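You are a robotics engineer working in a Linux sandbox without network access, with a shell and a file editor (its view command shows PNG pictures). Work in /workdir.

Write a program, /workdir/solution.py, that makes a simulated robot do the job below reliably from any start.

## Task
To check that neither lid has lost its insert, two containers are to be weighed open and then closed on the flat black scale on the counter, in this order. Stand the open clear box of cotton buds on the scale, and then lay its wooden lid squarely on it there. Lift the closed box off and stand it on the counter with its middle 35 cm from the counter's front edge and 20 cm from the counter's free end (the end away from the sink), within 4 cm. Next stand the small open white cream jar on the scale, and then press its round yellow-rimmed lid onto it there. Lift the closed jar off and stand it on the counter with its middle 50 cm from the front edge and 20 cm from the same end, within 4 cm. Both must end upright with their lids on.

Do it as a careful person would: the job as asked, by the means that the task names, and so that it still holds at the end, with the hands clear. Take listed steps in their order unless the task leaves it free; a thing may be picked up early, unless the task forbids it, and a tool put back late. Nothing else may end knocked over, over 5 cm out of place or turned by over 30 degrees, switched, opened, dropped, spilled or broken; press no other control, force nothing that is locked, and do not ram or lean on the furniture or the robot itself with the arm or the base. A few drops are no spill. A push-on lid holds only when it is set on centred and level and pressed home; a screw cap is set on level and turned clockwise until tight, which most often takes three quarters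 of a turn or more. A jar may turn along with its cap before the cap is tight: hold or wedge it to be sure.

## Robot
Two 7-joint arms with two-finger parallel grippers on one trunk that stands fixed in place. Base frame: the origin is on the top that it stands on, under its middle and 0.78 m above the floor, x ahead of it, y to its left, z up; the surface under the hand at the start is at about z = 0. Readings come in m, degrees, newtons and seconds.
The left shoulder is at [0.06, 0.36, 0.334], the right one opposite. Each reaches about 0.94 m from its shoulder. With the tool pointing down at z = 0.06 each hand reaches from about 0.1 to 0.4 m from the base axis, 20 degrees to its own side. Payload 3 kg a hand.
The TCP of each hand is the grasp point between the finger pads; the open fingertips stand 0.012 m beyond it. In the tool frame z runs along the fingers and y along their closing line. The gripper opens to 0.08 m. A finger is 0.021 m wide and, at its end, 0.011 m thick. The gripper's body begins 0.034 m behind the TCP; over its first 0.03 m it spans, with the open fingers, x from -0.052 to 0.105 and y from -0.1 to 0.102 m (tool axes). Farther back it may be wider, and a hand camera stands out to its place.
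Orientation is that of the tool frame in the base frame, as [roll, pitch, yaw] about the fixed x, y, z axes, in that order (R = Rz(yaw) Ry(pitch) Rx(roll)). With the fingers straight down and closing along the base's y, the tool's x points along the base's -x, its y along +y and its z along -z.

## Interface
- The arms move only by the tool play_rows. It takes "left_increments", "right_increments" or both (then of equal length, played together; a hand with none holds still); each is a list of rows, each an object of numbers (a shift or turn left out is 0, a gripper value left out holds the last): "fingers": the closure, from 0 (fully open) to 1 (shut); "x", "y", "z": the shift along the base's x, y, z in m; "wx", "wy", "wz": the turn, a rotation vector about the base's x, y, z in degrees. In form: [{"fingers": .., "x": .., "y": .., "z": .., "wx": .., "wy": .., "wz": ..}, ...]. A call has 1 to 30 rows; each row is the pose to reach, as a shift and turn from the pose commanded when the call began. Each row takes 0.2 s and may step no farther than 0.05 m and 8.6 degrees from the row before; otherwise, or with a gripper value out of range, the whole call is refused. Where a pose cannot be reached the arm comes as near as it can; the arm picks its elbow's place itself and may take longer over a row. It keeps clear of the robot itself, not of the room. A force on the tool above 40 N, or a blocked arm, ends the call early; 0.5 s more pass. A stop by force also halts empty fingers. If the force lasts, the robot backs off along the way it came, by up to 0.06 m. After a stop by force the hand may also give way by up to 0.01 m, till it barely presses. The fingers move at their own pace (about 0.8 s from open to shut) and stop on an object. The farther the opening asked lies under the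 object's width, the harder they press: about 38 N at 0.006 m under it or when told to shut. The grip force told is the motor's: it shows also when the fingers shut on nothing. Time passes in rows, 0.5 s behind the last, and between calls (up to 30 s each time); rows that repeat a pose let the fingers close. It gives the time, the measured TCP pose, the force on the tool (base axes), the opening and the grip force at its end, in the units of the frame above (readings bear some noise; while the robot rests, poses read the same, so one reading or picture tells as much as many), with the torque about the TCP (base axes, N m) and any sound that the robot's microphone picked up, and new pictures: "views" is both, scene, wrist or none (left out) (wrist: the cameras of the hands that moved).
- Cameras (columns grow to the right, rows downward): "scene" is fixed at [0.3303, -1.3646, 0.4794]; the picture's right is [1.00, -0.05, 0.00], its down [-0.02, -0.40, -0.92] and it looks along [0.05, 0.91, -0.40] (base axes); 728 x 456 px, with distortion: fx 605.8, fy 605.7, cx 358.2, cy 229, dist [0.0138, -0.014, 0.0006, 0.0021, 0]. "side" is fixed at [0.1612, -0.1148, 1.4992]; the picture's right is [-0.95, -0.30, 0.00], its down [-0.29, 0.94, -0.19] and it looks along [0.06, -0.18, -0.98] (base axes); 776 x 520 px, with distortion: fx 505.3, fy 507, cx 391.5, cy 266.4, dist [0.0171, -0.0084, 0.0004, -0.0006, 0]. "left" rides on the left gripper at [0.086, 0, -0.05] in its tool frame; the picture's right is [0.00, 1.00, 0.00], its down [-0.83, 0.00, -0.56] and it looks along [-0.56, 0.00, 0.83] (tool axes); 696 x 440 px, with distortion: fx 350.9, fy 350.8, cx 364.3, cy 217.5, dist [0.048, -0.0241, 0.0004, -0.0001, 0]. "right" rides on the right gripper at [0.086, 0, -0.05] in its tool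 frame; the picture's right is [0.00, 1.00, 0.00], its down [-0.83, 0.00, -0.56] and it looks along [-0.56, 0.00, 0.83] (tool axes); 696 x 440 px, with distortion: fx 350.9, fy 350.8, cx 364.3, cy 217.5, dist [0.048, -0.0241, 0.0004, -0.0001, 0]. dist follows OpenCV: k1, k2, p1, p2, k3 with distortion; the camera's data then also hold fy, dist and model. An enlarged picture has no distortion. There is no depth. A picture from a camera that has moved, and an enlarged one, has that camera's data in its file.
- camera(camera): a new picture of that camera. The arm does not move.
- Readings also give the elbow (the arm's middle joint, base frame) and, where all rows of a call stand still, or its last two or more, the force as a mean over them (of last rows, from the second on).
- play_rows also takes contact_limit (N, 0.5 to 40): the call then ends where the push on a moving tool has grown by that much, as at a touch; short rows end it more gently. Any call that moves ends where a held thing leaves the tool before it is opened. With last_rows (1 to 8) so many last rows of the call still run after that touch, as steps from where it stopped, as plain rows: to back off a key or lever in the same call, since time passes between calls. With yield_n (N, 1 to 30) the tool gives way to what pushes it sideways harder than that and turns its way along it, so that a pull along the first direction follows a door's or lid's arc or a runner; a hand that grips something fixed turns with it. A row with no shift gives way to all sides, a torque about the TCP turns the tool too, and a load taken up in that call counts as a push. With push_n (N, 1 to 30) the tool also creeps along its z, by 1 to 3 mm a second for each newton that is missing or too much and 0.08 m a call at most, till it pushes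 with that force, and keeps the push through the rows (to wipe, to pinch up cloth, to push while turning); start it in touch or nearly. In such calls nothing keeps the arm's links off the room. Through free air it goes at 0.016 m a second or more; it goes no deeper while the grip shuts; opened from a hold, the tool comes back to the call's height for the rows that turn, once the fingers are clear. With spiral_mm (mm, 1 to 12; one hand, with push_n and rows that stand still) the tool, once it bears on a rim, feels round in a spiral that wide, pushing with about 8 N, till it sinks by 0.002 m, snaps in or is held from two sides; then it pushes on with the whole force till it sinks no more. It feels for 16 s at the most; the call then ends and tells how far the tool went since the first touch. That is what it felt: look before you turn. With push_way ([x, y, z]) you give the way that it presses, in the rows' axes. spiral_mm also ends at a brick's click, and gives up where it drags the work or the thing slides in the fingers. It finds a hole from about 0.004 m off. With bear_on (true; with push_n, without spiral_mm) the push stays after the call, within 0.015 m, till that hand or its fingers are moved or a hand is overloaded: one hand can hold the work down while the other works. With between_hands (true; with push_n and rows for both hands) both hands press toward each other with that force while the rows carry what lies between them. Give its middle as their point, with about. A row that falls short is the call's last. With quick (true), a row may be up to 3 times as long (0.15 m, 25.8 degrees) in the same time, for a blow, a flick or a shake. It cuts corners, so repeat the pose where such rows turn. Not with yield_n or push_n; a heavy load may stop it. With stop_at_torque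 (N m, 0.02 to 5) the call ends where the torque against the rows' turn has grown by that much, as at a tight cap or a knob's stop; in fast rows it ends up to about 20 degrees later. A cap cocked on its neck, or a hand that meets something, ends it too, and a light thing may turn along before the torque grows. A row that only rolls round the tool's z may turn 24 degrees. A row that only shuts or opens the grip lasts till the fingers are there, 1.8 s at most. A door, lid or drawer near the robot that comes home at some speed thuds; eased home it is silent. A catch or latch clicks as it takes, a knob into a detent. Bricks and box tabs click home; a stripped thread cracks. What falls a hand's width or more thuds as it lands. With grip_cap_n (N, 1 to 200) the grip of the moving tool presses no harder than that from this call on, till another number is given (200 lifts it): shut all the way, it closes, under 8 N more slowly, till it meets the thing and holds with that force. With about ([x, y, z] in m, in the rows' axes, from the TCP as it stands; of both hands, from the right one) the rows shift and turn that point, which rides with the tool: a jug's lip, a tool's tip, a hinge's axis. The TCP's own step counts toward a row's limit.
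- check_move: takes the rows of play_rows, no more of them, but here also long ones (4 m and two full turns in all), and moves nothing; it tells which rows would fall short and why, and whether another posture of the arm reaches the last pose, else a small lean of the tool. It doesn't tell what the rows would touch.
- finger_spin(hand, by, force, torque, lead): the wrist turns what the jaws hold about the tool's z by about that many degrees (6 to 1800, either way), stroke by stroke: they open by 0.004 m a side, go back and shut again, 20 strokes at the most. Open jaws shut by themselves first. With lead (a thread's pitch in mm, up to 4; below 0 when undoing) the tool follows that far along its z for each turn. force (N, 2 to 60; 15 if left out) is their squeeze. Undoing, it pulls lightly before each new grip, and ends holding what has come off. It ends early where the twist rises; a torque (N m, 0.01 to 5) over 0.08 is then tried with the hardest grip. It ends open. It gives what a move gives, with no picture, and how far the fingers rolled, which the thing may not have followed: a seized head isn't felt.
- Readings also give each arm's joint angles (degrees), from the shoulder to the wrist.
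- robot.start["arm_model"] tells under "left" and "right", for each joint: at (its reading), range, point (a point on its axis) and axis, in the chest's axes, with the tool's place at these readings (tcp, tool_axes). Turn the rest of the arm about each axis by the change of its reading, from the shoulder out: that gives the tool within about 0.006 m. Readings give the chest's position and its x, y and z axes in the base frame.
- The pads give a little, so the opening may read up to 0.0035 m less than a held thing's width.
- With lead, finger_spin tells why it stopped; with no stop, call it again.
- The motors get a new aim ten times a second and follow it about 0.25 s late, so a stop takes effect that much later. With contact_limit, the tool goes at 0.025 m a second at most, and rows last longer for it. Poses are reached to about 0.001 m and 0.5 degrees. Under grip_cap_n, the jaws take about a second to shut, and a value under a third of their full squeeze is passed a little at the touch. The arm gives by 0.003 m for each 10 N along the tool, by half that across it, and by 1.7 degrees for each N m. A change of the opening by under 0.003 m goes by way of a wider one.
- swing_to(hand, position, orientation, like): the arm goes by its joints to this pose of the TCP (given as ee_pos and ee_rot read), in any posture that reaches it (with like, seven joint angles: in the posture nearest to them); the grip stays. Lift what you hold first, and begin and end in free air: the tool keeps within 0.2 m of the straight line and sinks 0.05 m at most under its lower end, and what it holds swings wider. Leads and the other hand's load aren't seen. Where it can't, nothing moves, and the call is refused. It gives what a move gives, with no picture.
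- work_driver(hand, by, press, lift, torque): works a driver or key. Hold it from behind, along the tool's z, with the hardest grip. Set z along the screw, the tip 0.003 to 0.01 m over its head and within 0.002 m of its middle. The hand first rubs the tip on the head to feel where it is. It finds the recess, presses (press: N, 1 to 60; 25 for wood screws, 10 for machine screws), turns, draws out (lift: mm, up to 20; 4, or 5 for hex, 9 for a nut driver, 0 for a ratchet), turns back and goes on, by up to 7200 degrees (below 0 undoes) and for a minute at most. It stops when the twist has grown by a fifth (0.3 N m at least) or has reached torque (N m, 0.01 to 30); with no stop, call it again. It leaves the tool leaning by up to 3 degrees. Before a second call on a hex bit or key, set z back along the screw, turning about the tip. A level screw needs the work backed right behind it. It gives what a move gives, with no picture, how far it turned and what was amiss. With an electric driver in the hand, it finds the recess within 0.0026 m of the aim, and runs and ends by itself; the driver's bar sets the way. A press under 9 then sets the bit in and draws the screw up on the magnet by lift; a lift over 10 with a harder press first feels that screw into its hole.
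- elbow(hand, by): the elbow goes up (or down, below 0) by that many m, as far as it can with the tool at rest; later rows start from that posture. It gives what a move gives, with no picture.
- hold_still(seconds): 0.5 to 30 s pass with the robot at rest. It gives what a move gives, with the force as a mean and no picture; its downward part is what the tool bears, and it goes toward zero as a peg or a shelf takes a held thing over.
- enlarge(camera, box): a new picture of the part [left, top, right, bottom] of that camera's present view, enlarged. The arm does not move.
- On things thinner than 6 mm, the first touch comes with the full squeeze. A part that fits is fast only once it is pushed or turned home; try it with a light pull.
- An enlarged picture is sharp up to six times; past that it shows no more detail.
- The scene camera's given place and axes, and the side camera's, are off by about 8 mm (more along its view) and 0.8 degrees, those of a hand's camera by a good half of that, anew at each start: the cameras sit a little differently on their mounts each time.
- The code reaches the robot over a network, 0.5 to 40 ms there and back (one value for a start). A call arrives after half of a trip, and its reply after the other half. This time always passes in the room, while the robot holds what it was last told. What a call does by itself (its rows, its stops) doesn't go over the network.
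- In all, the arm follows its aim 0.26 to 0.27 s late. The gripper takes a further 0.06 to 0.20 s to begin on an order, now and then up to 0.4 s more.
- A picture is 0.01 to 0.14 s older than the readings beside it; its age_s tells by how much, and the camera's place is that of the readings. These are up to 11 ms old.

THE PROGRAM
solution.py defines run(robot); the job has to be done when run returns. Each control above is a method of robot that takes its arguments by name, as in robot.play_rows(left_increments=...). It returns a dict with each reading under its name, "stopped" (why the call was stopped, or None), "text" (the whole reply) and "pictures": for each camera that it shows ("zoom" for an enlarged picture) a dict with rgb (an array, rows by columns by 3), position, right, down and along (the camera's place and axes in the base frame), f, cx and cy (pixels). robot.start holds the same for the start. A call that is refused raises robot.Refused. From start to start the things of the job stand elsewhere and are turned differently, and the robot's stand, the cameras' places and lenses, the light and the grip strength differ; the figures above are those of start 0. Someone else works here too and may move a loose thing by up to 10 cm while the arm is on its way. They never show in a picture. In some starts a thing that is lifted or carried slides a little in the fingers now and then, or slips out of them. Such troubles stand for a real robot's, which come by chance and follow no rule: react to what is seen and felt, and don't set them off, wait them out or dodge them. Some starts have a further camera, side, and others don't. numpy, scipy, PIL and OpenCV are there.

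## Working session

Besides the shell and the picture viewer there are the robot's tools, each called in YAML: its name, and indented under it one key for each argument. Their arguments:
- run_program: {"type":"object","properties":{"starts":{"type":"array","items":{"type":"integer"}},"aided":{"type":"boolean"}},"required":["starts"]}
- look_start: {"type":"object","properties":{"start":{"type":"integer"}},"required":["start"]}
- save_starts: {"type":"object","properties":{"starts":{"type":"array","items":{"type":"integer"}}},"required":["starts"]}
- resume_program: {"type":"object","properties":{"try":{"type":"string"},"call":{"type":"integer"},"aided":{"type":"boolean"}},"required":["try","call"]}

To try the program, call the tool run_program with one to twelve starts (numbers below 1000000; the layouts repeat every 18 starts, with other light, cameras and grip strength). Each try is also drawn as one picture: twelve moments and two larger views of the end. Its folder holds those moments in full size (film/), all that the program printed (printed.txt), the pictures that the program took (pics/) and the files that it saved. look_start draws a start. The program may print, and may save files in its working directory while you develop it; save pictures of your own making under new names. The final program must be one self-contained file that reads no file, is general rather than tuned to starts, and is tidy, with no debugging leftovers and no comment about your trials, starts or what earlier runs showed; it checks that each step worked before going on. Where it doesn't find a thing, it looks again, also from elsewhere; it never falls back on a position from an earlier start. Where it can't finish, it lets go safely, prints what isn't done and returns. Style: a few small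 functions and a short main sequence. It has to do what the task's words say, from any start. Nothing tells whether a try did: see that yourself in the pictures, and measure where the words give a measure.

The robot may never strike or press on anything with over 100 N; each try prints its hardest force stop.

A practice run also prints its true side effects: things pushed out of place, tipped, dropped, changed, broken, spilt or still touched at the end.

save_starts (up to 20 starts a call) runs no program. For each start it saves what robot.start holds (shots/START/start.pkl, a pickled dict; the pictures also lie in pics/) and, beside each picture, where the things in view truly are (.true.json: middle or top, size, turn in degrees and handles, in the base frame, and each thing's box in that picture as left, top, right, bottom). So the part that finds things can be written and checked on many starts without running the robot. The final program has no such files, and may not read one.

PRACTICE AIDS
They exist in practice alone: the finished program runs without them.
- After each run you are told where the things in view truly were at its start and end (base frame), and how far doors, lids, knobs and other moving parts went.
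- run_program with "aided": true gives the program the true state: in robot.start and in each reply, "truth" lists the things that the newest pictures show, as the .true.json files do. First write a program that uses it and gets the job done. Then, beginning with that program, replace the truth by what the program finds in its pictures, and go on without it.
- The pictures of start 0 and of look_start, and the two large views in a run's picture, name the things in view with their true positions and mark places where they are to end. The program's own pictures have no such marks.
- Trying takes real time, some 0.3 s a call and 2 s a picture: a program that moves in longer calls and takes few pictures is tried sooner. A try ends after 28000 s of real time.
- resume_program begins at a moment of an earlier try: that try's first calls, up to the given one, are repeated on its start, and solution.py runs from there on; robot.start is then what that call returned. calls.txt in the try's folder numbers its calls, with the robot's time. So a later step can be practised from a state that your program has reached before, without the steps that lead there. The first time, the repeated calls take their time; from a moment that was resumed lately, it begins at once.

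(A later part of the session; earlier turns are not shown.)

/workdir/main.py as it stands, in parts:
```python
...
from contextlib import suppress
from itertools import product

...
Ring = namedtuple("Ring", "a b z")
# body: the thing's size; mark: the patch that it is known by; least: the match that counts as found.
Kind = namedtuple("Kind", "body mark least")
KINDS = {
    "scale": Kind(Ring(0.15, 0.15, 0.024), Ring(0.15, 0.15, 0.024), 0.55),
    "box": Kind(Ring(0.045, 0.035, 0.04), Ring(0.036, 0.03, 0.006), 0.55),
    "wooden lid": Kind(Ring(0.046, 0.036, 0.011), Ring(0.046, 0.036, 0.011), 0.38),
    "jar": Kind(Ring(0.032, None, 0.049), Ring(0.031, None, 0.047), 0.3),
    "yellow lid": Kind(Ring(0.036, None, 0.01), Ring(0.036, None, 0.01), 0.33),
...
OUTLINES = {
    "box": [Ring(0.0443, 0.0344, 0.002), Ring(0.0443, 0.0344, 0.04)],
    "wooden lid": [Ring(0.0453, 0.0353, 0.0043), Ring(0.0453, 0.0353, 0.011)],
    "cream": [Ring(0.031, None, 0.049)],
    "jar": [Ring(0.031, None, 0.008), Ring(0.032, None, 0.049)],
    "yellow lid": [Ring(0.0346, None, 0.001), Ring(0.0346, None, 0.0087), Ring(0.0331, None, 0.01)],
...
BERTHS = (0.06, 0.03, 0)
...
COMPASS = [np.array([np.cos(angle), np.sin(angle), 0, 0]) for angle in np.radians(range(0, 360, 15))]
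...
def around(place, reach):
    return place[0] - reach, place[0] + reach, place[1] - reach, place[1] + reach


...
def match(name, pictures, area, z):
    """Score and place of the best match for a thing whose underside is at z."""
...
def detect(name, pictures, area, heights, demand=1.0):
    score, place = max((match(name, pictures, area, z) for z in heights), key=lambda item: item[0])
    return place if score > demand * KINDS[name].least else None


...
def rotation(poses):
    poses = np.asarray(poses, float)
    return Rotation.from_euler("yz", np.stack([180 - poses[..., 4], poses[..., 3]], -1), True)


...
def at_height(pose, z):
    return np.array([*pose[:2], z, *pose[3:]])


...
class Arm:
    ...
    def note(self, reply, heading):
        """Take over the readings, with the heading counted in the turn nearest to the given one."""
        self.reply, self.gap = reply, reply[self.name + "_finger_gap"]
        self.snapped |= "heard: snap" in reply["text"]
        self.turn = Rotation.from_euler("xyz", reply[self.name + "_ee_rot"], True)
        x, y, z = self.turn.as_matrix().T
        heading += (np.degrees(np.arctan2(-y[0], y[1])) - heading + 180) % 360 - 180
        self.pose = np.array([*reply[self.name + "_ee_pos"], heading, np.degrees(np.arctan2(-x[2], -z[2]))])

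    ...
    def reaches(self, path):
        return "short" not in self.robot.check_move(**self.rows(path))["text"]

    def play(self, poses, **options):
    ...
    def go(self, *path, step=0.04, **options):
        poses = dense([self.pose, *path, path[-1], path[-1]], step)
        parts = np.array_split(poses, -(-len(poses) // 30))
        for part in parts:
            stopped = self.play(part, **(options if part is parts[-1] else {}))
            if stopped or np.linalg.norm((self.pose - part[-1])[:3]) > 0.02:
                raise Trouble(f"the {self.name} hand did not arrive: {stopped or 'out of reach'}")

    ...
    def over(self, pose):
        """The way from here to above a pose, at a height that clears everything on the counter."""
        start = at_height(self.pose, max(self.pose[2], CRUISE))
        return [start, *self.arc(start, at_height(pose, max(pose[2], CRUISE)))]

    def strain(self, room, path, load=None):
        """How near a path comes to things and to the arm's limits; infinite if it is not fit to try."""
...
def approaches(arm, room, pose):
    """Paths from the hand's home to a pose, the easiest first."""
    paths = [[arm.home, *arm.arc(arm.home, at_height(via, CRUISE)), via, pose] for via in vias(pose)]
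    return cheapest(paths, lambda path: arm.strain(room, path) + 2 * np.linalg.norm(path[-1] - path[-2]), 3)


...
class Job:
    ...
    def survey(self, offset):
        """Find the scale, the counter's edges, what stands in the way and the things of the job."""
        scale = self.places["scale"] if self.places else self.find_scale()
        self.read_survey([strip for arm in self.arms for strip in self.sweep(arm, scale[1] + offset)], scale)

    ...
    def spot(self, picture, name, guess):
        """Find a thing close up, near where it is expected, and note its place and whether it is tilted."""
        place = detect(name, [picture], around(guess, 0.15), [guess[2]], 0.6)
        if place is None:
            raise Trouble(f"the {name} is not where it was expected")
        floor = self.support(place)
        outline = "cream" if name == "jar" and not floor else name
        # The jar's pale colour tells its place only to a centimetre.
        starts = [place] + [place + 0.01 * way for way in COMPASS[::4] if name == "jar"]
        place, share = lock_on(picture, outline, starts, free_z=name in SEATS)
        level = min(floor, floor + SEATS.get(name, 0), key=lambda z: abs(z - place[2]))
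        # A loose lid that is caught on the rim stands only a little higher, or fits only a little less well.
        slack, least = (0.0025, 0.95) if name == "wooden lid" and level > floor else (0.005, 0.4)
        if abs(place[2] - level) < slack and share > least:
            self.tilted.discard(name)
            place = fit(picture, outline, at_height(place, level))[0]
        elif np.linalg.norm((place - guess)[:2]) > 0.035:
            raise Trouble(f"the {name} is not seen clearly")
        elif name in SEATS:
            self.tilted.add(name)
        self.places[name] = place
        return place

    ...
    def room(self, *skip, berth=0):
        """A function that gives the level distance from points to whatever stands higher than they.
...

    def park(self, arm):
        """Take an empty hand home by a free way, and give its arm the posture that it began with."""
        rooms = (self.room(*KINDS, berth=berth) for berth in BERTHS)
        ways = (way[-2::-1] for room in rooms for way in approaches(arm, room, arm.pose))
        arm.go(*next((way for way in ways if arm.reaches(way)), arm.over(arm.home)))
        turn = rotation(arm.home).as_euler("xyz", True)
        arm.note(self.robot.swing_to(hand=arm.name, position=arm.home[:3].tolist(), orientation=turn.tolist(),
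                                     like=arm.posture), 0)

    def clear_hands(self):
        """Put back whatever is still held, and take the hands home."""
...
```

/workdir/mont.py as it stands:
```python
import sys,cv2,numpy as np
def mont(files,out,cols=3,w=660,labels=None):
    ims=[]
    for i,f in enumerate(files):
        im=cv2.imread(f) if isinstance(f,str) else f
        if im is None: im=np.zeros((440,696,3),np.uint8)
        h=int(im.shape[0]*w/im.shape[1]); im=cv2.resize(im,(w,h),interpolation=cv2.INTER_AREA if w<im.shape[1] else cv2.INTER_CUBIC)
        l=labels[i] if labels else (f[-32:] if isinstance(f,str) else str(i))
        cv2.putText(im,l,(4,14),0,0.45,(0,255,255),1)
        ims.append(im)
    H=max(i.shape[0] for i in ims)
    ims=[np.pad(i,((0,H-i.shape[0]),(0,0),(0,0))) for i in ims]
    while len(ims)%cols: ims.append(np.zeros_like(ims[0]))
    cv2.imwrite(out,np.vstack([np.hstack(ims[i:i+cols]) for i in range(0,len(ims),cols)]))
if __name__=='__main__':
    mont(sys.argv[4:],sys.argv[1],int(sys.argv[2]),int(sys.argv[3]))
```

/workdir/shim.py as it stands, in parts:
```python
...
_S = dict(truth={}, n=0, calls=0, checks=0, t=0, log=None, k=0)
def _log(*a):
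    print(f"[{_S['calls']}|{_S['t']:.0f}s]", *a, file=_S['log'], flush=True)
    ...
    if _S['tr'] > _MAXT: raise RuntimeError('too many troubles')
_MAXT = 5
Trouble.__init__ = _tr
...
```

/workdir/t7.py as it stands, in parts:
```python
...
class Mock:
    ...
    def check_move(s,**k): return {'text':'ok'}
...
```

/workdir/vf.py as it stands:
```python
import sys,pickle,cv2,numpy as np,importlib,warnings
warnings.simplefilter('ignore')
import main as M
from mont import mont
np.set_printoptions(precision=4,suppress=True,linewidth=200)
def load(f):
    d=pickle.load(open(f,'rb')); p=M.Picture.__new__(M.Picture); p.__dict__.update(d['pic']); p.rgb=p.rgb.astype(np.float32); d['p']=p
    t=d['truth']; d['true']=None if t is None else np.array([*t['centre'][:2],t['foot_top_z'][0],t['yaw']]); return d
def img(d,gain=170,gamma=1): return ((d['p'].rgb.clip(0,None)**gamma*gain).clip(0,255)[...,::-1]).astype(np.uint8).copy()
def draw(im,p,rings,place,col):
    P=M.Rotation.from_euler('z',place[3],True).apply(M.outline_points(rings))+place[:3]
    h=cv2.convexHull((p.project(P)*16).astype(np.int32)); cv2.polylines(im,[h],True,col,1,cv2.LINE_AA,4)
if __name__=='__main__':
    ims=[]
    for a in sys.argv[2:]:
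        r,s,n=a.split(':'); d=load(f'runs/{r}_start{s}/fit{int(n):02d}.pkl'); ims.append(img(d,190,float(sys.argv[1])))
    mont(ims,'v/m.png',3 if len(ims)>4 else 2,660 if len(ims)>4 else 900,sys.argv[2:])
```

View /workdir/runs/040_start227/film.png

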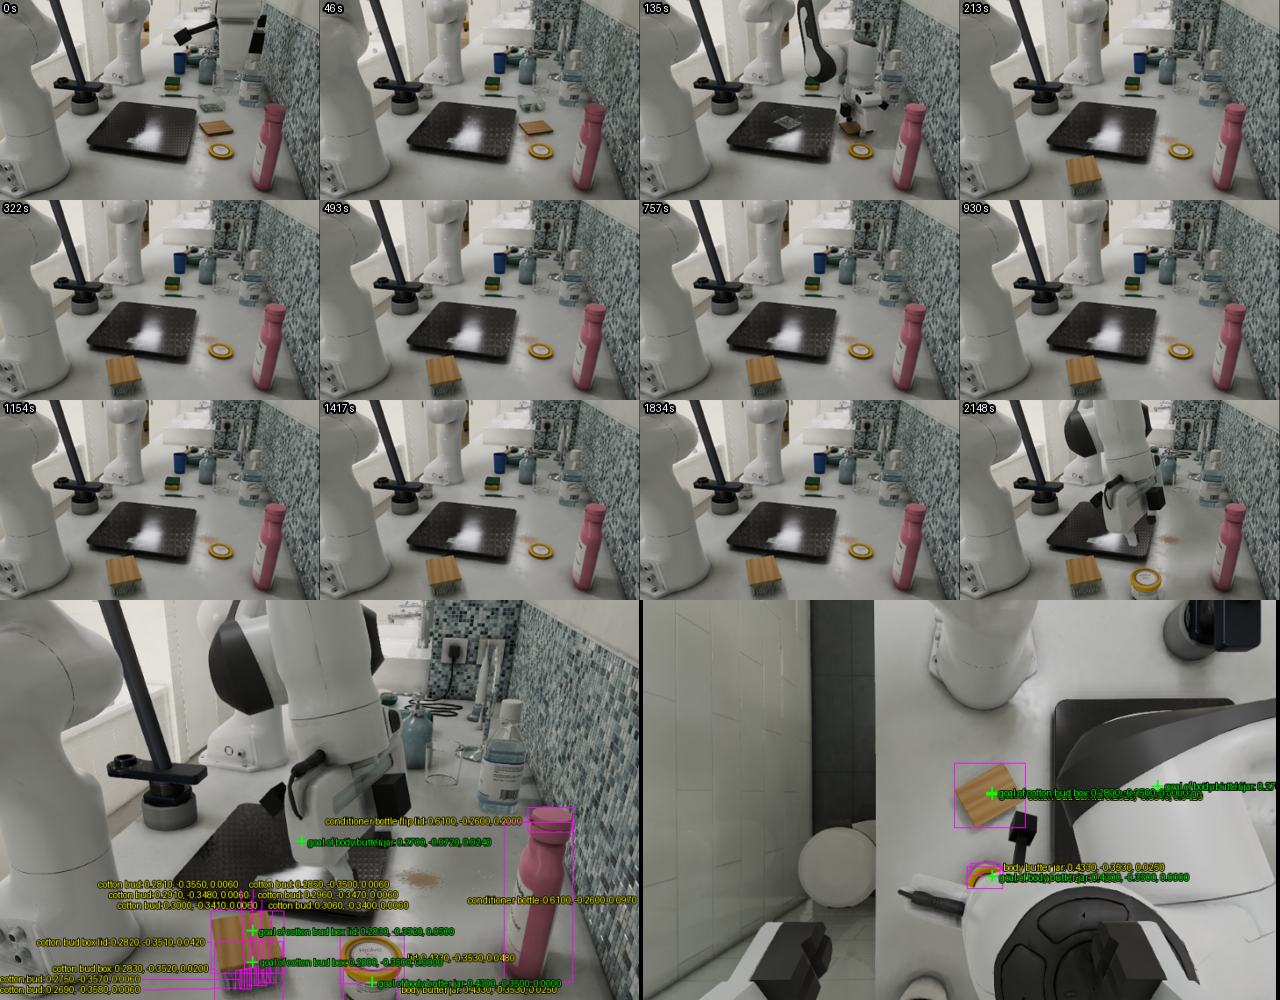

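```bash
cd /workdir && grep -v check: runs/040_start227/log.txt | grep -n "detect jar\|plan \|TROUBLE" | cut -c1-200 | head -50; python3 - <<'EOF'
import sys; sys.argv=['x']
from vf import *
ims=[]
for n in (98,113,143,173):
    d=load(f'runs/040_start227/fit{n}.pkl'); im=img(d,190,1)
    draw(im,d['p'],M.OUTLINES[d['outline']],d['out'][0],(0,0,255))
    if n!=173: draw(im,d['p'],M.OUTLINES[d['outline']],np.array([0.024,0.136,0,0]),(0,255,0))
    ims.append(im)
mont(ims,'v/m.png',2,800,['98','113','143','173'])
EOF
```

```text
4:[32|54s]   plan 2 left 0 [ 0.4655  0.1245  0.022  24.     15.    ] via [0. 0.] lift 0.042 [0. 0.] end [  0.273  -0.092   0.046 -30.     15.   ]
21:[55|110s]   plan 6 left 0 [   0.489   -0.032    0.016 -150.       0.   ] via [0. 0.] lift 0.042 [0. 0.] end [   0.2741   -0.0934    0.0857 -210.6       0.    ]
46:[84|165s]   plan 10 right 0.0405 [  0.3071  -0.1125   0.0425 -29.1    -50.    ] via [0. 0.] lift 0.020 [0. 0.] end [  0.3033  -0.3871   0.0185 -60.     -50.    ]
64:[340|198s]   plan 252 left 0 [  0.023   0.134   0.043 -90.    -20.   ] via [0. 0.] lift 0.042 [0.2 0. ] end [  0.273  -0.092   0.067 -90.    -20.   ]
65:[341|234s]   detect jar 1 0.48 [-0.087  0.184  0.     0.   ]
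83:[1440|242s]   plan 1349 left 0 [  -0.0749    0.1765    0.043  -120.      -20.    ] via [0. 0.] lift 0.130 [ 0.15 -0.06] end [   0.273   -0.092    0.067 -105.     -20.   ]
84:[1441|376s]   detect jar 1 0.65 [0.0211 0.1345 0.     0.    ]
102:[1482|384s]   plan 1388 left 0 [  0.0234   0.135    0.036  -90.     -25.    ] via [0. 0.] lift 0.042 [0.2 0. ] end [  0.273  -0.092   0.06  -90.    -25.   ]
103:[1483|394s]   detect jar 1 0.56 [-0.0786  0.187   0.      0.    ]
121:[3052|402s]   plan 2955 None
122:[3052|402s] TROUBLE no hand has a free way to move the jar
126:[3333|622s]   plan 3214 left 0 [  0.022   0.134   0.043 -90.    -20.   ] via [0. 0.] lift 0.042 [0.2 0. ] end [  0.274  -0.092   0.067 -90.    -20.   ]
127:[3334|695s]   detect jar 1 0.53 [-0.086  0.188  0.     0.   ]
145:[5011|702s]   plan 4889 None
146:[5011|702s] TROUBLE no hand has a free way to move the jar
150:[5315|1017s]   plan 5173 left 0 [  0.023   0.134   0.043 -90.    -20.   ] via [0. 0.] lift 0.042 [0.2 0. ] end [  0.271  -0.092   0.067 -90.    -20.   ]
151:[5316|1088s]   detect jar 1 0.49 [-0.081  0.184  0.     0.   ]
169:[6462|1096s]   plan 6317 left 0 [  -0.0736    0.1786    0.043  -105.      -20.    ] via [0. 0.] lift 0.130 [ 0.15 -0.06] end [   0.271   -0.092    0.067 -105.     -20.   ]
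170:[6463|1295s]   detect jar 1 0.55 [-0.1616  0.2506  0.      0.    ]
188:[7045|1302s]   plan 6897 None
189:[7045|1302s] TROUBLE no hand has a free way to move the jar
193:[7293|1579s]   plan 7123 left 0 [  0.022   0.134   0.043 -90.    -20.   ] via [0. 0.] lift 0.042 [0.2 0. ] end [  0.272  -0.092   0.067 -90.    -20.   ]
194:[7294|1648s]   detect jar 1 0.51 [-0.086  0.19   0.     0.   ]
212:[8593|1655s]   plan 8420 None
213:[8593|1655s] TROUBLE no hand has a free way to move the jar
217:[8640|1966s]   plan 8445 right 0 [  0.023   0.134   0.036 255.    -15.   ] via [0.15 0.06] lift 0.042 [0.2 0. ] end [  0.273  -0.092   0.06  120.    -15.   ]
218:[8642|2007s]   detect jar 1 0.80 [0.025 0.136 0.    0.   ]
242:[8661|2037s]   detect jar 1 0.71 [ 0.273 -0.094  0.024  0.   ]
259:[8666|2045s]   plan 8449 left 0 [  0.509   -0.16     0.0145 -45.       0.    ] via [0. 0.] lift 0.042 [0. 0.] end [  0.2729  -0.0929   0.0915 -45.       0.    ]
260:[8667|2051s]   detect jar 1 0.39 [ 0.2529 -0.1249  0.024   0.    ]
277:[8672|2059s]   plan 8452 left 0 [  0.509   -0.16     0.0145 -45.       0.    ] via [0. 0.] lift 0.042 [0. 0.] end [  0.2655  -0.1506   0.0915 -45.       0.    ]
278:[8673|2065s]   detect jar 1 0.66 [ 0.2695 -0.1526  0.024   0.    ]
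314:[8703|2111s]   plan 8456 left 0 [  0.2644  -0.1489   0.07   -30.      15.    ] via [0. 0.] lift 0.020 [0. 0.] end [  0.433  -0.353   0.046 -15.     15.   ]
331:[8720|2142s] TROUBLE the left hand did not arrive: out of reach
333:[8724|2143s] TROUBLE the left hand did not arrive: out of reach
335:[8728|2144s] TROUBLE the left hand did not arrive: out of reach
337:[8732|2145s] TROUBLE the left hand did not arrive: out of reach
339:[8736|2146s] TROUBLE the left hand did not arrive: out of reach
341:[8740|2147s] TROUBLE the left hand did not arrive: out of reach
343:[8744|2148s] TROUBLE the left hand did not arrive: out of reach
```

View /workdir/v/m.png

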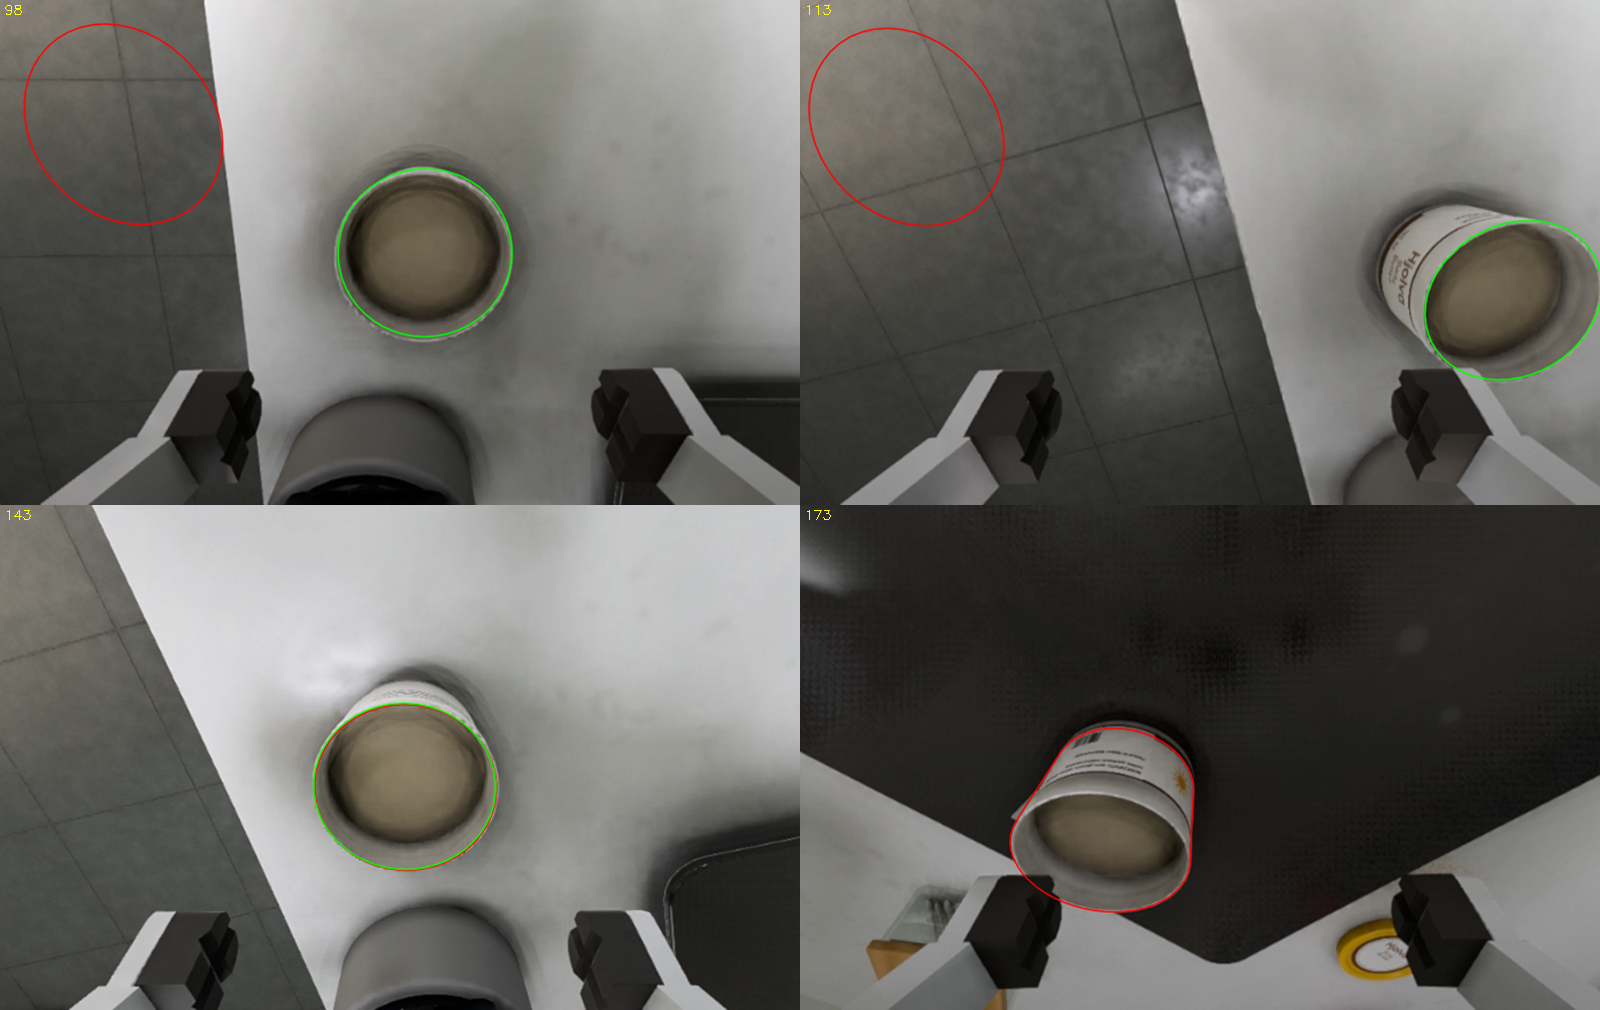

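```bash
cd /workdir && cat > t36.py <<'EOF'
import glob,re,numpy as np
rows=[]
for f in sorted(glob.glob('runs/0*/log.txt')):
    if int(f[5:8])<27: continue
    L=[l for l in open(f) if 'check:' not in l]
    for i,l in enumerate(L):
        m=re.search(r'detect (.*?) 1 (\S+) \[(.*)\]',l)
        if not m: continue
        fits=[]
        for k in L[i+1:]:
            q=re.search(r'fit (\d+) (.*?) \[(.*?)\] share (\S+)',k)
            if not q: break
            fits.append(q)
        if len(fits)<2: rows.append((m[1],'none',f[5:-8],0,float(m[2]),0,0)); continue
        best=max(fits[1::2],key=lambda q:float(q[4]))
        d=np.linalg.norm(np.array(m[3].split(),float)[:2]-np.array(best[3].split(),float)[:2])
        rows.append((m[1],best[2],f[5:-8],best[1],float(m[2]),float(best[4]),round(d*1e3,1)))
for k in sorted({r[:2] for r in rows}):
    r=[x for x in rows if x[:2]==k]; print(k,len(r),np.median([x[4:] for x in r],0))
    for x in sorted(r,key=lambda x:x[5])[:10]: print('    low share',*x[2:])
    for x in sorted(r,key=lambda x:x[4])[:4]: print('    low score',*x[2:])
EOF
python3 t36.py; grep -B3 -A3 "did not arrive" runs/039_start170/log.txt | cut -c1-250
```

```text
('box', 'box') 195 [1.2  0.72 1.1 ]
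    low share 027_start127 5 1.07 0.43 0.9
    low share 039_start160 77 1.14 0.45 0.6
    low share 039_start160 83 1.17 0.46 0.6
    low share 039_start160 127 1.17 0.48 1.3
    low share 040_start227 5 1.24 0.49 1.9
    low share 035_start183 8 1.39 0.5 2.0
    low share 038_start201 5 1.36 0.5 2.6
    low share 035_start158 8 1.24 0.51 2.0
    low share 039_start170 14 1.27 0.51 1.3
    low share 035_start165 8 1.36 0.52 1.4
    low score 038_start159 46 0.85 0.7 1.8
    low score 040_start160 2 0.88 0.78 3.4
    low score 038_start159 49 0.89 0.74 0.4
    low score 039_start160 2 0.9 0.72 3.4
('jar', 'cream') 75 [0.77 0.96 1.2 ]
    low share 040_start227 108 0.55 0.41 2.5
    low share 040_start227 70 0.53 0.43 2.6
    low share 040_start227 27 0.48 0.45 14.2
    low share 040_start227 57 0.56 0.46 6.5
    low share 040_start227 127 0.51 0.46 15.5
    low share 040_start227 87 0.49 0.47 9.2
    low share 035_start150 33 0.8 0.64 2.9
    low share 027_start127 37 0.77 0.67 1.2
    low share 040_start227 40 0.65 0.71 2.3
    low share 027_start126 41 0.25 0.77 15.4
    low score 027_start126 41 0.25 0.77 15.4
    low score 027_start129 61 0.44 0.86 2.6
    low score 040_start227 27 0.48 0.45 14.2
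    low score 040_start227 87 0.49 0.47 9.2
('jar', 'jar') 95 [0.73 0.98 1.2 ]
    low share 027_start127 55 0.56 0.62 3.5
    low share 040_start227 172 0.39 0.72 28.5
    low share 040_start225 56 0.66 0.78 4.0
    low share 027_start127 50 0.53 0.85 2.5
    low share 035_start163 40 0.81 0.85 0.6
    low share 038_start180 94 0.85 0.85 1.2
    low share 040_start221 55 0.71 0.85 0.4
    low share 039_start219 75 0.73 0.86 2.0
    low share 038_start201 78 0.78 0.87 0.0
    low share 027_start131 40 0.69 0.88 0.6
    low score 040_start227 172 0.39 0.72 28.5
    low score 027_start127 70 0.43 0.97 0.1
    low score 027_start127 50 0.53 0.85 2.5
    low score 027_start136 50 0.55 0.96 0.8
('jar', 'none') 1 [0.21 0.   0.  ]
    low share 027_start129 0 0.21 0 0
    low score 027_start129 0 0.21 0 0
('wooden lid', 'wooden lid') 374 [0.91 1.   1.1 ]
    low share 035_start161 36 0.81 0.38 1.3
    low share 038_start154 34 0.71 0.58 8.2
    low share 027_start134 23 0.9 0.61 1.8
    low share 038_start154 29 0.91 0.61 1.5
    low share 035_start161 38 0.9 0.66 0.8
    low share 038_start154 27 0.62 0.66 1.3
    low share 027_start134 36 0.68 0.68 2.7
    low share 027_start134 34 0.69 0.74 9.7
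    low share 027_start134 21 0.89 0.76 1.5
    low share 035_start157 11 0.93 0.84 1.0
    low score 027_start136 22 0.42 1.0 0.8
    low score 027_start136 19 0.45 1.0 0.8
    low score 040_start225 25 0.45 1.0 0.4
    low score 040_start221 19 0.49 1.0 1.1
('yellow lid', 'yellow lid') 188 [0.91 1.   1.3 ]
    low share 035_start157 70 0.91 0.89 1.8
    low share 027_start127 85 0.91 0.91 2.4
    low share 035_start162 91 0.89 0.91 3.0
    low share 027_start134 88 0.89 0.93 0.5
    low share 040_start160 76 0.93 0.93 1.4
    low share 027_start126 91 0.88 0.94 2.7
    low share 027_start128 90 0.91 0.94 2.2
    low share 027_start132 85 0.91 0.94 1.7
    low share 035_start151 82 0.9 0.94 2.5
    low share 038_start159 123 0.9 0.94 2.2
    low score 027_start131 81 0.81 1.0 2.7
    low score 027_start127 96 0.85 1.0 2.1
    low score 039_start219 116 0.85 0.97 0.5
    low score 032_start147 90 0.86 1.0 1.2
[244|475s]   settle [ 0.2 -0.3 -0.8] [  0.0749   0.2243   0.0352 -89.9    -45.1   ]
[245|477s]   grip left 1 0.0625 38.8 [  0.0748   0.2241   0.0354 -89.9297 -44.7   ]
[246|478s]    play_rows left [0.0749, 0.2243, 0.0366] F [0.4, 0.1, 0.3] gap 0.0625  ["left hand out of reach, approached as far as the arm can: row 1 (row 1: the arm would meet the robot's body; short by 0."]
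[246|478s] TROUBLE the left hand did not arrive: out of reach
[248|483s]    play_rows left [0.0748, 0.2239, 0.0389] F [-1.1, -0.4, -0.9] gap 0.0625  ["left hand out of reach, approached as far as the arm can: row 16 (row 16: the arm would meet the robot's body; short by "]
[249|484s]   grip left 0 0.0804 0.1 [  0.0748   0.2239   0.0389 -90.4297 -44.7   ]
[273|528s]   detect yellow lid 18 0.43 [ 0.506 -0.162  0.012  0.   ]
```

```bash
cd /workdir && python3 - <<'EOF'
s=open('/workdir/main.py').read()
def rep(old,new):
    global s
    assert s.count(old)==1,old; s=s.replace(old,new)
rep('''# body: the thing's size; mark: the patch that it is known by; least: the match that counts as found.
Kind = namedtuple("Kind", "body mark least")
''','''# body: the thing's size; mark: the patch that it is known by; least: the match that counts as found;
# share: how much of its outline has to lie on a picture's edges.
Kind = namedtuple("Kind", "body mark least share", defaults=[0.55])
''')
rep('''Ring(0.036, 0.03, 0.006), 0.55),''','''Ring(0.036, 0.03, 0.006), 0.55, 0.4),''')
rep('''        place = detect(name, [picture], around(guess, 0.15), [guess[2]], 0.6)
''','''        near, *other_sides = around(guess, 0.15)
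        place = detect(name, [picture], (max(near, self.corner[0]), *other_sides), [guess[2]], 0.6)
''')
rep('''        starts = [place] + [place + 0.01 * way for way in COMPASS[::4] if name == "jar"]
''','''        starts = [place, guess, *(place + 0.01 * way for way in COMPASS[::4])] if name == "jar" else [place]
''')
rep('''        slack, least = (0.0025, 0.95) if name == "wooden lid" and level > floor else (0.005, 0.4)
''','''        slack, least = (0.0025, 0.95) if name == "wooden lid" and level > floor else (0.005, KINDS[name].share)
''')
rep('''        self.snapped |= "heard: snap" in reply["text"]
''','''        self.snapped |= "heard: snap" in reply["text"]
        self.checked = {}
''')
rep('''        return "short" not in self.robot.check_move(**self.rows(path))["text"]
''','''        key = np.array(path).tobytes()
        if key not in self.checked:
            self.checked[key] = "short" not in self.robot.check_move(**self.rows(path))["text"]
        return self.checked[key]
''')
rep('''        rooms = (self.room(*KINDS, berth=berth) for berth in BERTHS)
        ways = (way[-2::-1] for room in rooms for way in approaches(arm, room, arm.pose))
''','''        # From under the other hand it first has to back out toward its own side.
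        outs = [arm.pose + [0, side * arm.side, side / 10, 0, 0] for side in (0, 0.15, 0.25)]
        rooms = (self.room(*KINDS, berth=berth) for berth in BERTHS)
        ways = (way[::-1] for room in rooms for out in outs if arm.strain(room, [arm.pose, out]) < np.inf
                for way in approaches(arm, room, out))
''')
open('/workdir/main.py','w').write(s)
EOF
cat > t37.py <<'EOF'
from vf import *
import glob,re
class R: pass
def job(f,k=1):
    j=M.Job.__new__(M.Job); s=pickle.load(open(f+f'/survey{k}.pkl','rb')); j.places=s['places']; j.corner=s['corner']; j.tilted=set(); return j
f='runs/040_start227'
for n,g in ((27,(0.023,0.134)),(57,(0.0234,0.135)),(70,(0.022,0.134)),(87,(0.023,0.134)),(108,(-0.0736,0.1786)),(127,(0.022,0.134)),(40,(-0.0749,0.1765)),(172,(0.2729,-0.0929))):
    d=load(f+f'/fit{n}.pkl'); j=job(f); guess=np.array([*g,0.024*(n==172),0])
    near,*o=M.around(guess,0.15); print(n,M.match('jar',[d['p']],(max(near,j.corner[0]),*o),guess[2]),end=' -> ')
    try: print(j.spot(d['p'],'jar',guess))
    except M.Trouble as t: print(t)
EOF
python3 t37.py
```

```text
27 (np.float32(0.43027142), array([0.025, 0.132, 0.   , 0.   ])) -> [0.023  0.1344 0.     0.    ]
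57 (np.float32(0.45956153), array([0.023, 0.133, 0.   , 0.   ])) -> [0.0232 0.1348 0.     0.    ]
70 (np.float32(0.45524776), array([0.025, 0.132, 0.   , 0.   ])) -> [0.0231 0.1345 0.     0.    ]
87 (np.float32(0.4025745), array([0.013, 0.15 , 0.   , 0.   ])) -> [0.0234 0.1343 0.     0.    ]
108 (np.float32(0.48147783), array([0.025 , 0.1366, 0.    , 0.    ])) -> [0.0235 0.1353 0.     0.    ]
127 (np.float32(0.423136), array([0.025, 0.132, 0.   , 0.   ])) -> [0.0232 0.1345 0.     0.    ]
40 (np.float32(0.647773), array([0.021 , 0.1345, 0.    , 0.    ])) -> [0.0234 0.135  0.     0.    ]
172 (np.float32(0.39114818), array([ 0.2529, -0.1249,  0.024 ,  0.    ])) -> [ 0.2655 -0.1506  0.024   0.    ]
```

```bash
cd /workdir && sed -i 's|side \* arm.side, side / 10, 0, 0\]|side * arm.side, side / 4, 0, 0]|' main.py && cat > parktest.py <<'EOF'


def _ptest(robot):
    warnings.simplefilter("ignore")
    job = Job(robot); job.clear_hands(); job.survey(0)
    L, R = job.arms
    for arm, pose in ((L, [0.4209, -0.3507, 0.12, -15, 15]), (L, [0.42, -0.35, 0.11, -45, 0]), (L, [0.30, -0.35, 0.11, -60, 0]), (L, [0.36, -0.42, 0.11, -90, 0]), (R, [0.36, 0.2, 0.11, 45, 0])):
        pose = np.array(pose, float); mid = np.array([0.33, -0.1, 0.14, pose[3], pose[4]])
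        try:
            arm.go(*arm.over(mid), mid, pose)
        except Trouble as t:
            print('setup', t)
        n = _S['checks']; _log('PARK from', arm.pose)
        try:
            job.clear_hands(); print('parked', pose, _S['checks'] - n, arm.pose)
        except Trouble as t:
            print('park failed', pose, t, arm.pose)
_run = _ptest
EOF
cat main.py shim.py parktest.py | sed 's/^_MAXT = 5/_MAXT = 10/' > solution.py
```

```text
(no output)
```

run_program:
  starts: [227]
  aided: true

```text
start 227: the program ran to its end; ended at 113 s after 43 calls; force stops 0; side effects: none; picture: runs/041_start227/film.png
truly, at the start (base frame, m): cotton bud box middle [0.468, 0.125, 0.02], turned 24.0 degrees; bathroom scale pan top [0.27, -0.072, 0.024], turned 0.0 degrees; cotton bud box lid middle [0.491, -0.031, 0.006], turned -152.0 degrees; bathroom counter top [0.32, 0.285, 0.0], turned 0.0 degrees; body butter jar middle [0.024, 0.136, 0.025], turned -99.0 degrees; lid middle [0.61, 0.21, 0.202], turned -90.0 degrees; conditioner bottle flip lid middle [0.61, -0.26, 0.2], turned to -0.0 degrees (shut 0.0, open 150.0); mouthwash bottle middle [0.61, 0.21, 0.107], turned -90.0 degrees; conditioner bottle middle [0.61, -0.26, 0.097], turned -90.0 degrees; cotton bud middle [0.478, 0.101, 0.006], turned 24.0 degrees; cotton bud middle [0.478, 0.107, 0.006], turned 24.0 degrees; cotton bud middle [0.472, 0.111, 0.006], turned 24.0 degrees; cotton bud middle [0.472, 0.117, 0.006], turned 23.0 degrees; cotton bud middle [0.471, 0.123, 0.006], turned 23.0 degrees; cotton bud middle [0.465, 0.127, 0.006], turned 24.0 degrees; cotton bud middle [0.465, 0.133, 0.006], turned 24.0 degrees
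truly, at the end (base frame, m): cotton bud box middle [0.468, 0.125, 0.02], turned 24.0 degrees; bathroom scale pan top [0.27, -0.072, 0.024], turned 0.0 degrees; cotton bud box lid middle [0.491, -0.031, 0.006], turned -152.0 degrees; bathroom counter top [0.32, 0.285, 0.0], turned 0.0 degrees; body butter jar middle [0.024, 0.136, 0.025], turned -99.0 degrees; conditioner bottle flip lid middle [0.61, -0.26, 0.2], turned to -0.0 degrees (shut 0.0, open 150.0); conditioner bottle middle [0.61, -0.26, 0.097], turned -90.0 degrees; lid middle [0.51, -0.16, 0.005], turned 0.0 degrees; succulent middle [0.635, -0.46, 0.053], turned -90.0 degrees; bathroom scale middle [0.27, -0.09, 0.012], turned 0.0 degrees
truly, parts that move: conditioner bottle flip lid turns from 0 (shut) to 150 (open) degrees: -0 at the start, -0 to -0 on the way, -0 at the end; soap pump slides from 0 (shut) to 16 (open) mm: -0 at the start, -0 to -0 on the way, -0 at the end; tilting mirror glass turns from 0 (shut) to 40 (open) degrees: 0 at the start, 0 to 0 on the way, 0 at the end
parked [  0.4209  -0.3507   0.12   -15.      15.    ] 2 [  0.3299   0.3802   0.48    -0.0561 -34.1   ]
park failed [  0.42  -0.35   0.11 -45.     0.  ] the left hand did not arrive: out of reach [  0.4197  -0.3501   0.1956 -44.9003   0.2   ]
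setup the left hand did not arrive: out of reach
park failed [  0.3   -0.35   0.11 -60.     0.  ] the left hand did not arrive: out of reach [  0.4197  -0.3501   0.1954 -44.9002   0.1   ]
setup the left hand did not arrive: out of reach
park failed [  0.36  -0.42   0.11 -90.     0.  ] the left hand did not arrive: out of reach [  0.4197  -0.3501   0.1954 -44.9002   0.1   ]
setup the right hand did not arrive: out of reach
park failed [ 0.36  0.2   0.11 45.    0.  ] the left hand did not arrive: out of reach [  0.3308  -0.3809   0.4813   0.1556 -33.8   ]
```

```bash
cd /workdir && cut -c1-260 runs/041_start227/log.txt | head -50; cat runs/041_start227/calls.txt | tail -22 | cut -c1-200
```

```text
[30|55s] survey [-0.067 -0.552] wall 0.695 {'sca': [0.273, -0.092, 0.0, 0.0], 'woo': [0.489, -0.032, 0.0, 30.0], 'box': [0.466, 0.124, 0.0, 30.0], 'yel': [0.509, -0.16, 0.0, 0.0], 'jar': [0.023, 0.134, 0.0, 0.0]} [[-1.7, 4.8, 3.6], [3.9, -3.9, 3.7]]
[31|91s] PARK from [  0.4181  -0.3518   0.1179 -14.9741  15.    ]
      check: left hand would fall short: row 3, 4, 5, 6, 7 (row 3: the arm would meet the other arm; short by 0.123 m and 0.0 degrees; another posture of the arm reaches the last pose)
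[36|105s] PARK from [  0.4208  -0.3504   0.1119 -44.9002   0.1   ]
[37|107s]    play_rows left [0.4197, -0.3501, 0.1956] F [0.9, -0.4, 0.6] gap 0.0798  ['left hand out of reach, approached as far as the arm can: row 3 (row 3: the arm would meet the other arm; short by 0.028']
[37|107s] TROUBLE the left hand did not arrive: out of reach
[38|107s]    play_rows left [0.4197, -0.3501, 0.1954] F [-0.1, -0.2, 1.0] gap 0.0798  ['left hand out of reach, approached as far as the arm can: row 1 (row 1: the arm would meet the other arm; short by 0.034']
[38|107s] TROUBLE the left hand did not arrive: out of reach
[38|107s] PARK from [  0.4197  -0.3501   0.1954 -44.9002   0.1   ]
[39|109s]    play_rows left [0.4197, -0.3501, 0.1954] F [-0.7, -0.2, 0.6] gap 0.0798  ['left hand out of reach, approached as far as the arm can: row 1 (row 1: the arm would meet the other arm; short by 0.035']
[39|109s] TROUBLE the left hand did not arrive: out of reach
[40|109s]    play_rows left [0.4197, -0.3501, 0.1954] F [-0.3, 1.0, 0.6] gap 0.0798  ['left hand out of reach, approached as far as the arm can: row 1 (row 1: the arm would meet the other arm; short by 0.036']
[40|109s] TROUBLE the left hand did not arrive: out of reach
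[40|109s] PARK from [  0.4197  -0.3501   0.1954 -44.9002   0.1   ]
[41|110s]    play_rows left [0.4197, -0.3501, 0.1954] F [-0.5, 0.4, 0.2] gap 0.0798  ['left hand out of reach, approached as far as the arm can: row 1 (row 1: the arm would meet the other arm; short by 0.034']
[41|110s] TROUBLE the left hand did not arrive: out of reach
[42|112s]    play_rows right [0.3308, -0.3809, 0.4813] F [0.3, 0.2, -0.2] gap 0.0798  ['right hand out of reach, approached as far as the arm can: row 2 (row 2: the arm would meet the other arm; short by 0.02']
[42|112s] TROUBLE the right hand did not arrive: out of reach
[42|112s] PARK from [  0.3308  -0.3809   0.4813   0.1556 -33.8   ]
[43|113s]    play_rows left [0.4197, -0.3501, 0.1954] F [0.0, -0.3, 0.7] gap 0.0798  ['left hand out of reach, approached as far as the arm can: row 1 (row 1: the arm would meet the other arm; short by 0.037']
[43|113s] TROUBLE the left hand did not arrive: out of reach
[43|113s] end
22 40.6 s play_rows
23 42.3 s play_rows
24 43.9 s play_rows
25 46.0 s play_rows
26 47.8 s play_rows
27 49.4 s play_rows
28 51.1 s play_rows
29 52.8 s play_rows
30 54.6 s play_rows
31 90.9 s play_rows
32 91.1 s check_move
33 91.2 s check_move
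34 97.5 s play_rows
35 98.7 s swing_to
36 105.1 s play_rows
37 106.7 s play_rows
38 107.4 s play_rows
39 108.6 s play_rows
40 109.3 s play_rows
41 110.5 s play_rows
42 111.5 s play_rows
43 112.7 s play_rows
```

```bash
cd /workdir && python3 - <<'EOF'
s=open('/workdir/main.py').read()
a=s.index('    def park(self, arm):'); b=s.index('        turn = rotation(arm.home).as_euler')
s=s[:a]+'''    def way_home(self, arm):
        rooms = (self.room(*KINDS, berth=berth) for berth in BERTHS)
        ways = (way[-2::-1] for room in rooms for way in approaches(arm, room, arm.pose))
        return next(filter(arm.reaches, chain(ways, [arm.over(arm.home)])), None)

    def park(self, arm):
        """Take an empty hand home by a free way, and give its arm the posture that it began with."""
        # From under the other hand it first has to back out toward its own side.
        aside = at_height(arm.pose + [0, 0.2 * arm.side, 0, 0, 0], max(arm.pose[2], 0.14))
        if not self.way_home(arm) and self.room(*KINDS)(np.linspace(arm.pose, aside)[:, :3]).min() > 0.11:
            arm.go(aside)
        arm.go(*(self.way_home(arm) or arm.over(arm.home)))
'''+s[b:]
s=s.replace('from itertools import product','from itertools import chain, product')
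open('/workdir/main.py','w').write(s)
EOF
cat main.py shim.py parktest.py | sed 's/^_MAXT = 5/_MAXT = 10/' > solution.py
```

```text
(no output)
```

run_program:
  starts: [227]
  aided: true

```text
start 227: the program ran to its end; ended at 161 s after 62 calls; force stops 0; side effects: none; picture: runs/042_start227/film.png
truly, at the start (base frame, m): cotton bud box middle [0.468, 0.125, 0.02], turned 24.0 degrees; bathroom scale pan top [0.27, -0.072, 0.024], turned 0.0 degrees; cotton bud box lid middle [0.491, -0.031, 0.006], turned -152.0 degrees; bathroom counter top [0.32, 0.285, 0.0], turned 0.0 degrees; body butter jar middle [0.024, 0.136, 0.025], turned -99.0 degrees; lid middle [0.61, 0.21, 0.202], turned -90.0 degrees; conditioner bottle flip lid middle [0.61, -0.26, 0.2], turned to -0.0 degrees (shut 0.0, open 150.0); mouthwash bottle middle [0.61, 0.21, 0.107], turned -90.0 degrees; conditioner bottle middle [0.61, -0.26, 0.097], turned -90.0 degrees; cotton bud middle [0.478, 0.101, 0.006], turned 24.0 degrees; cotton bud middle [0.478, 0.107, 0.006], turned 24.0 degrees; cotton bud middle [0.472, 0.111, 0.006], turned 24.0 degrees; cotton bud middle [0.472, 0.117, 0.006], turned 23.0 degrees; cotton bud middle [0.471, 0.123, 0.006], turned 23.0 degrees; cotton bud middle [0.465, 0.127, 0.006], turned 24.0 degrees; cotton bud middle [0.465, 0.133, 0.006], turned 24.0 degrees
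truly, at the end (base frame, m): cotton bud box middle [0.468, 0.125, 0.02], turned 24.0 degrees; bathroom scale pan top [0.27, -0.072, 0.024], turned 0.0 degrees; cotton bud box lid middle [0.491, -0.031, 0.006], turned -152.0 degrees; bathroom counter top [0.32, 0.285, 0.0], turned 0.0 degrees; body butter jar middle [0.024, 0.136, 0.025], turned -99.0 degrees; soap pump middle [0.414, 0.42, 0.165], slid to -0.0 (shut 0.0, open 0.016); soap pump collar middle [0.43, 0.42, 0.076], turned 0.0 degrees; conditioner bottle flip lid middle [0.61, -0.26, 0.2], turned to -0.0 degrees (shut 0.0, open 150.0); tilting mirror glass middle [0.6, 0.53, 0.19], turned to 0.0 degrees (shut 0.0, open 40.0); lid middle [0.61, 0.21, 0.202], turned -90.0 degrees; soap dispenser middle [0.43, 0.42, 0.068], turned 0.0 degrees
truly, parts that move: conditioner bottle flip lid turns from 0 (shut) to 150 (open) degrees: -0 at the start, -0 to -0 on the way, -0 at the end; soap pump slides from 0 (shut) to 16 (open) mm: -0 at the start, -0 to -0 on the way, -0 at the end; tilting mirror glass turns from 0 (shut) to 40 (open) degrees: 0 at the start, 0 to 0 on the way, 0 at the end
parked [  0.4209  -0.3507   0.12   -15.      15.    ] 3 [  0.3299   0.3803   0.4802   0.1442 -33.9   ]
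parked [  0.42  -0.35   0.11 -45.     0.  ] 2 [  0.3296   0.3801   0.4797   0.0879 -34.1002]
parked [  0.3   -0.35   0.11 -60.     0.  ] 4 [  0.3298   0.3804   0.4794   0.1    -34.    ]
setup the left hand did not arrive: out of reach
parked [  0.36  -0.42   0.11 -90.     0.  ] 2 [  0.33     0.3804   0.4798   0.0438 -34.2   ]
parked [ 0.36  0.2   0.11 45.    0.  ] 1 [  0.3298  -0.3802   0.4794  -0.1124 -34.2002]
```

```bash
cd /workdir && cp main.py main_v10.py; cat main.py shim.py | sed 's/^_MAXT = 5/_MAXT = 10/' > solution.py; awk 'length>115' main.py | head; wc -l main.py
```

```text
998 main.py
```

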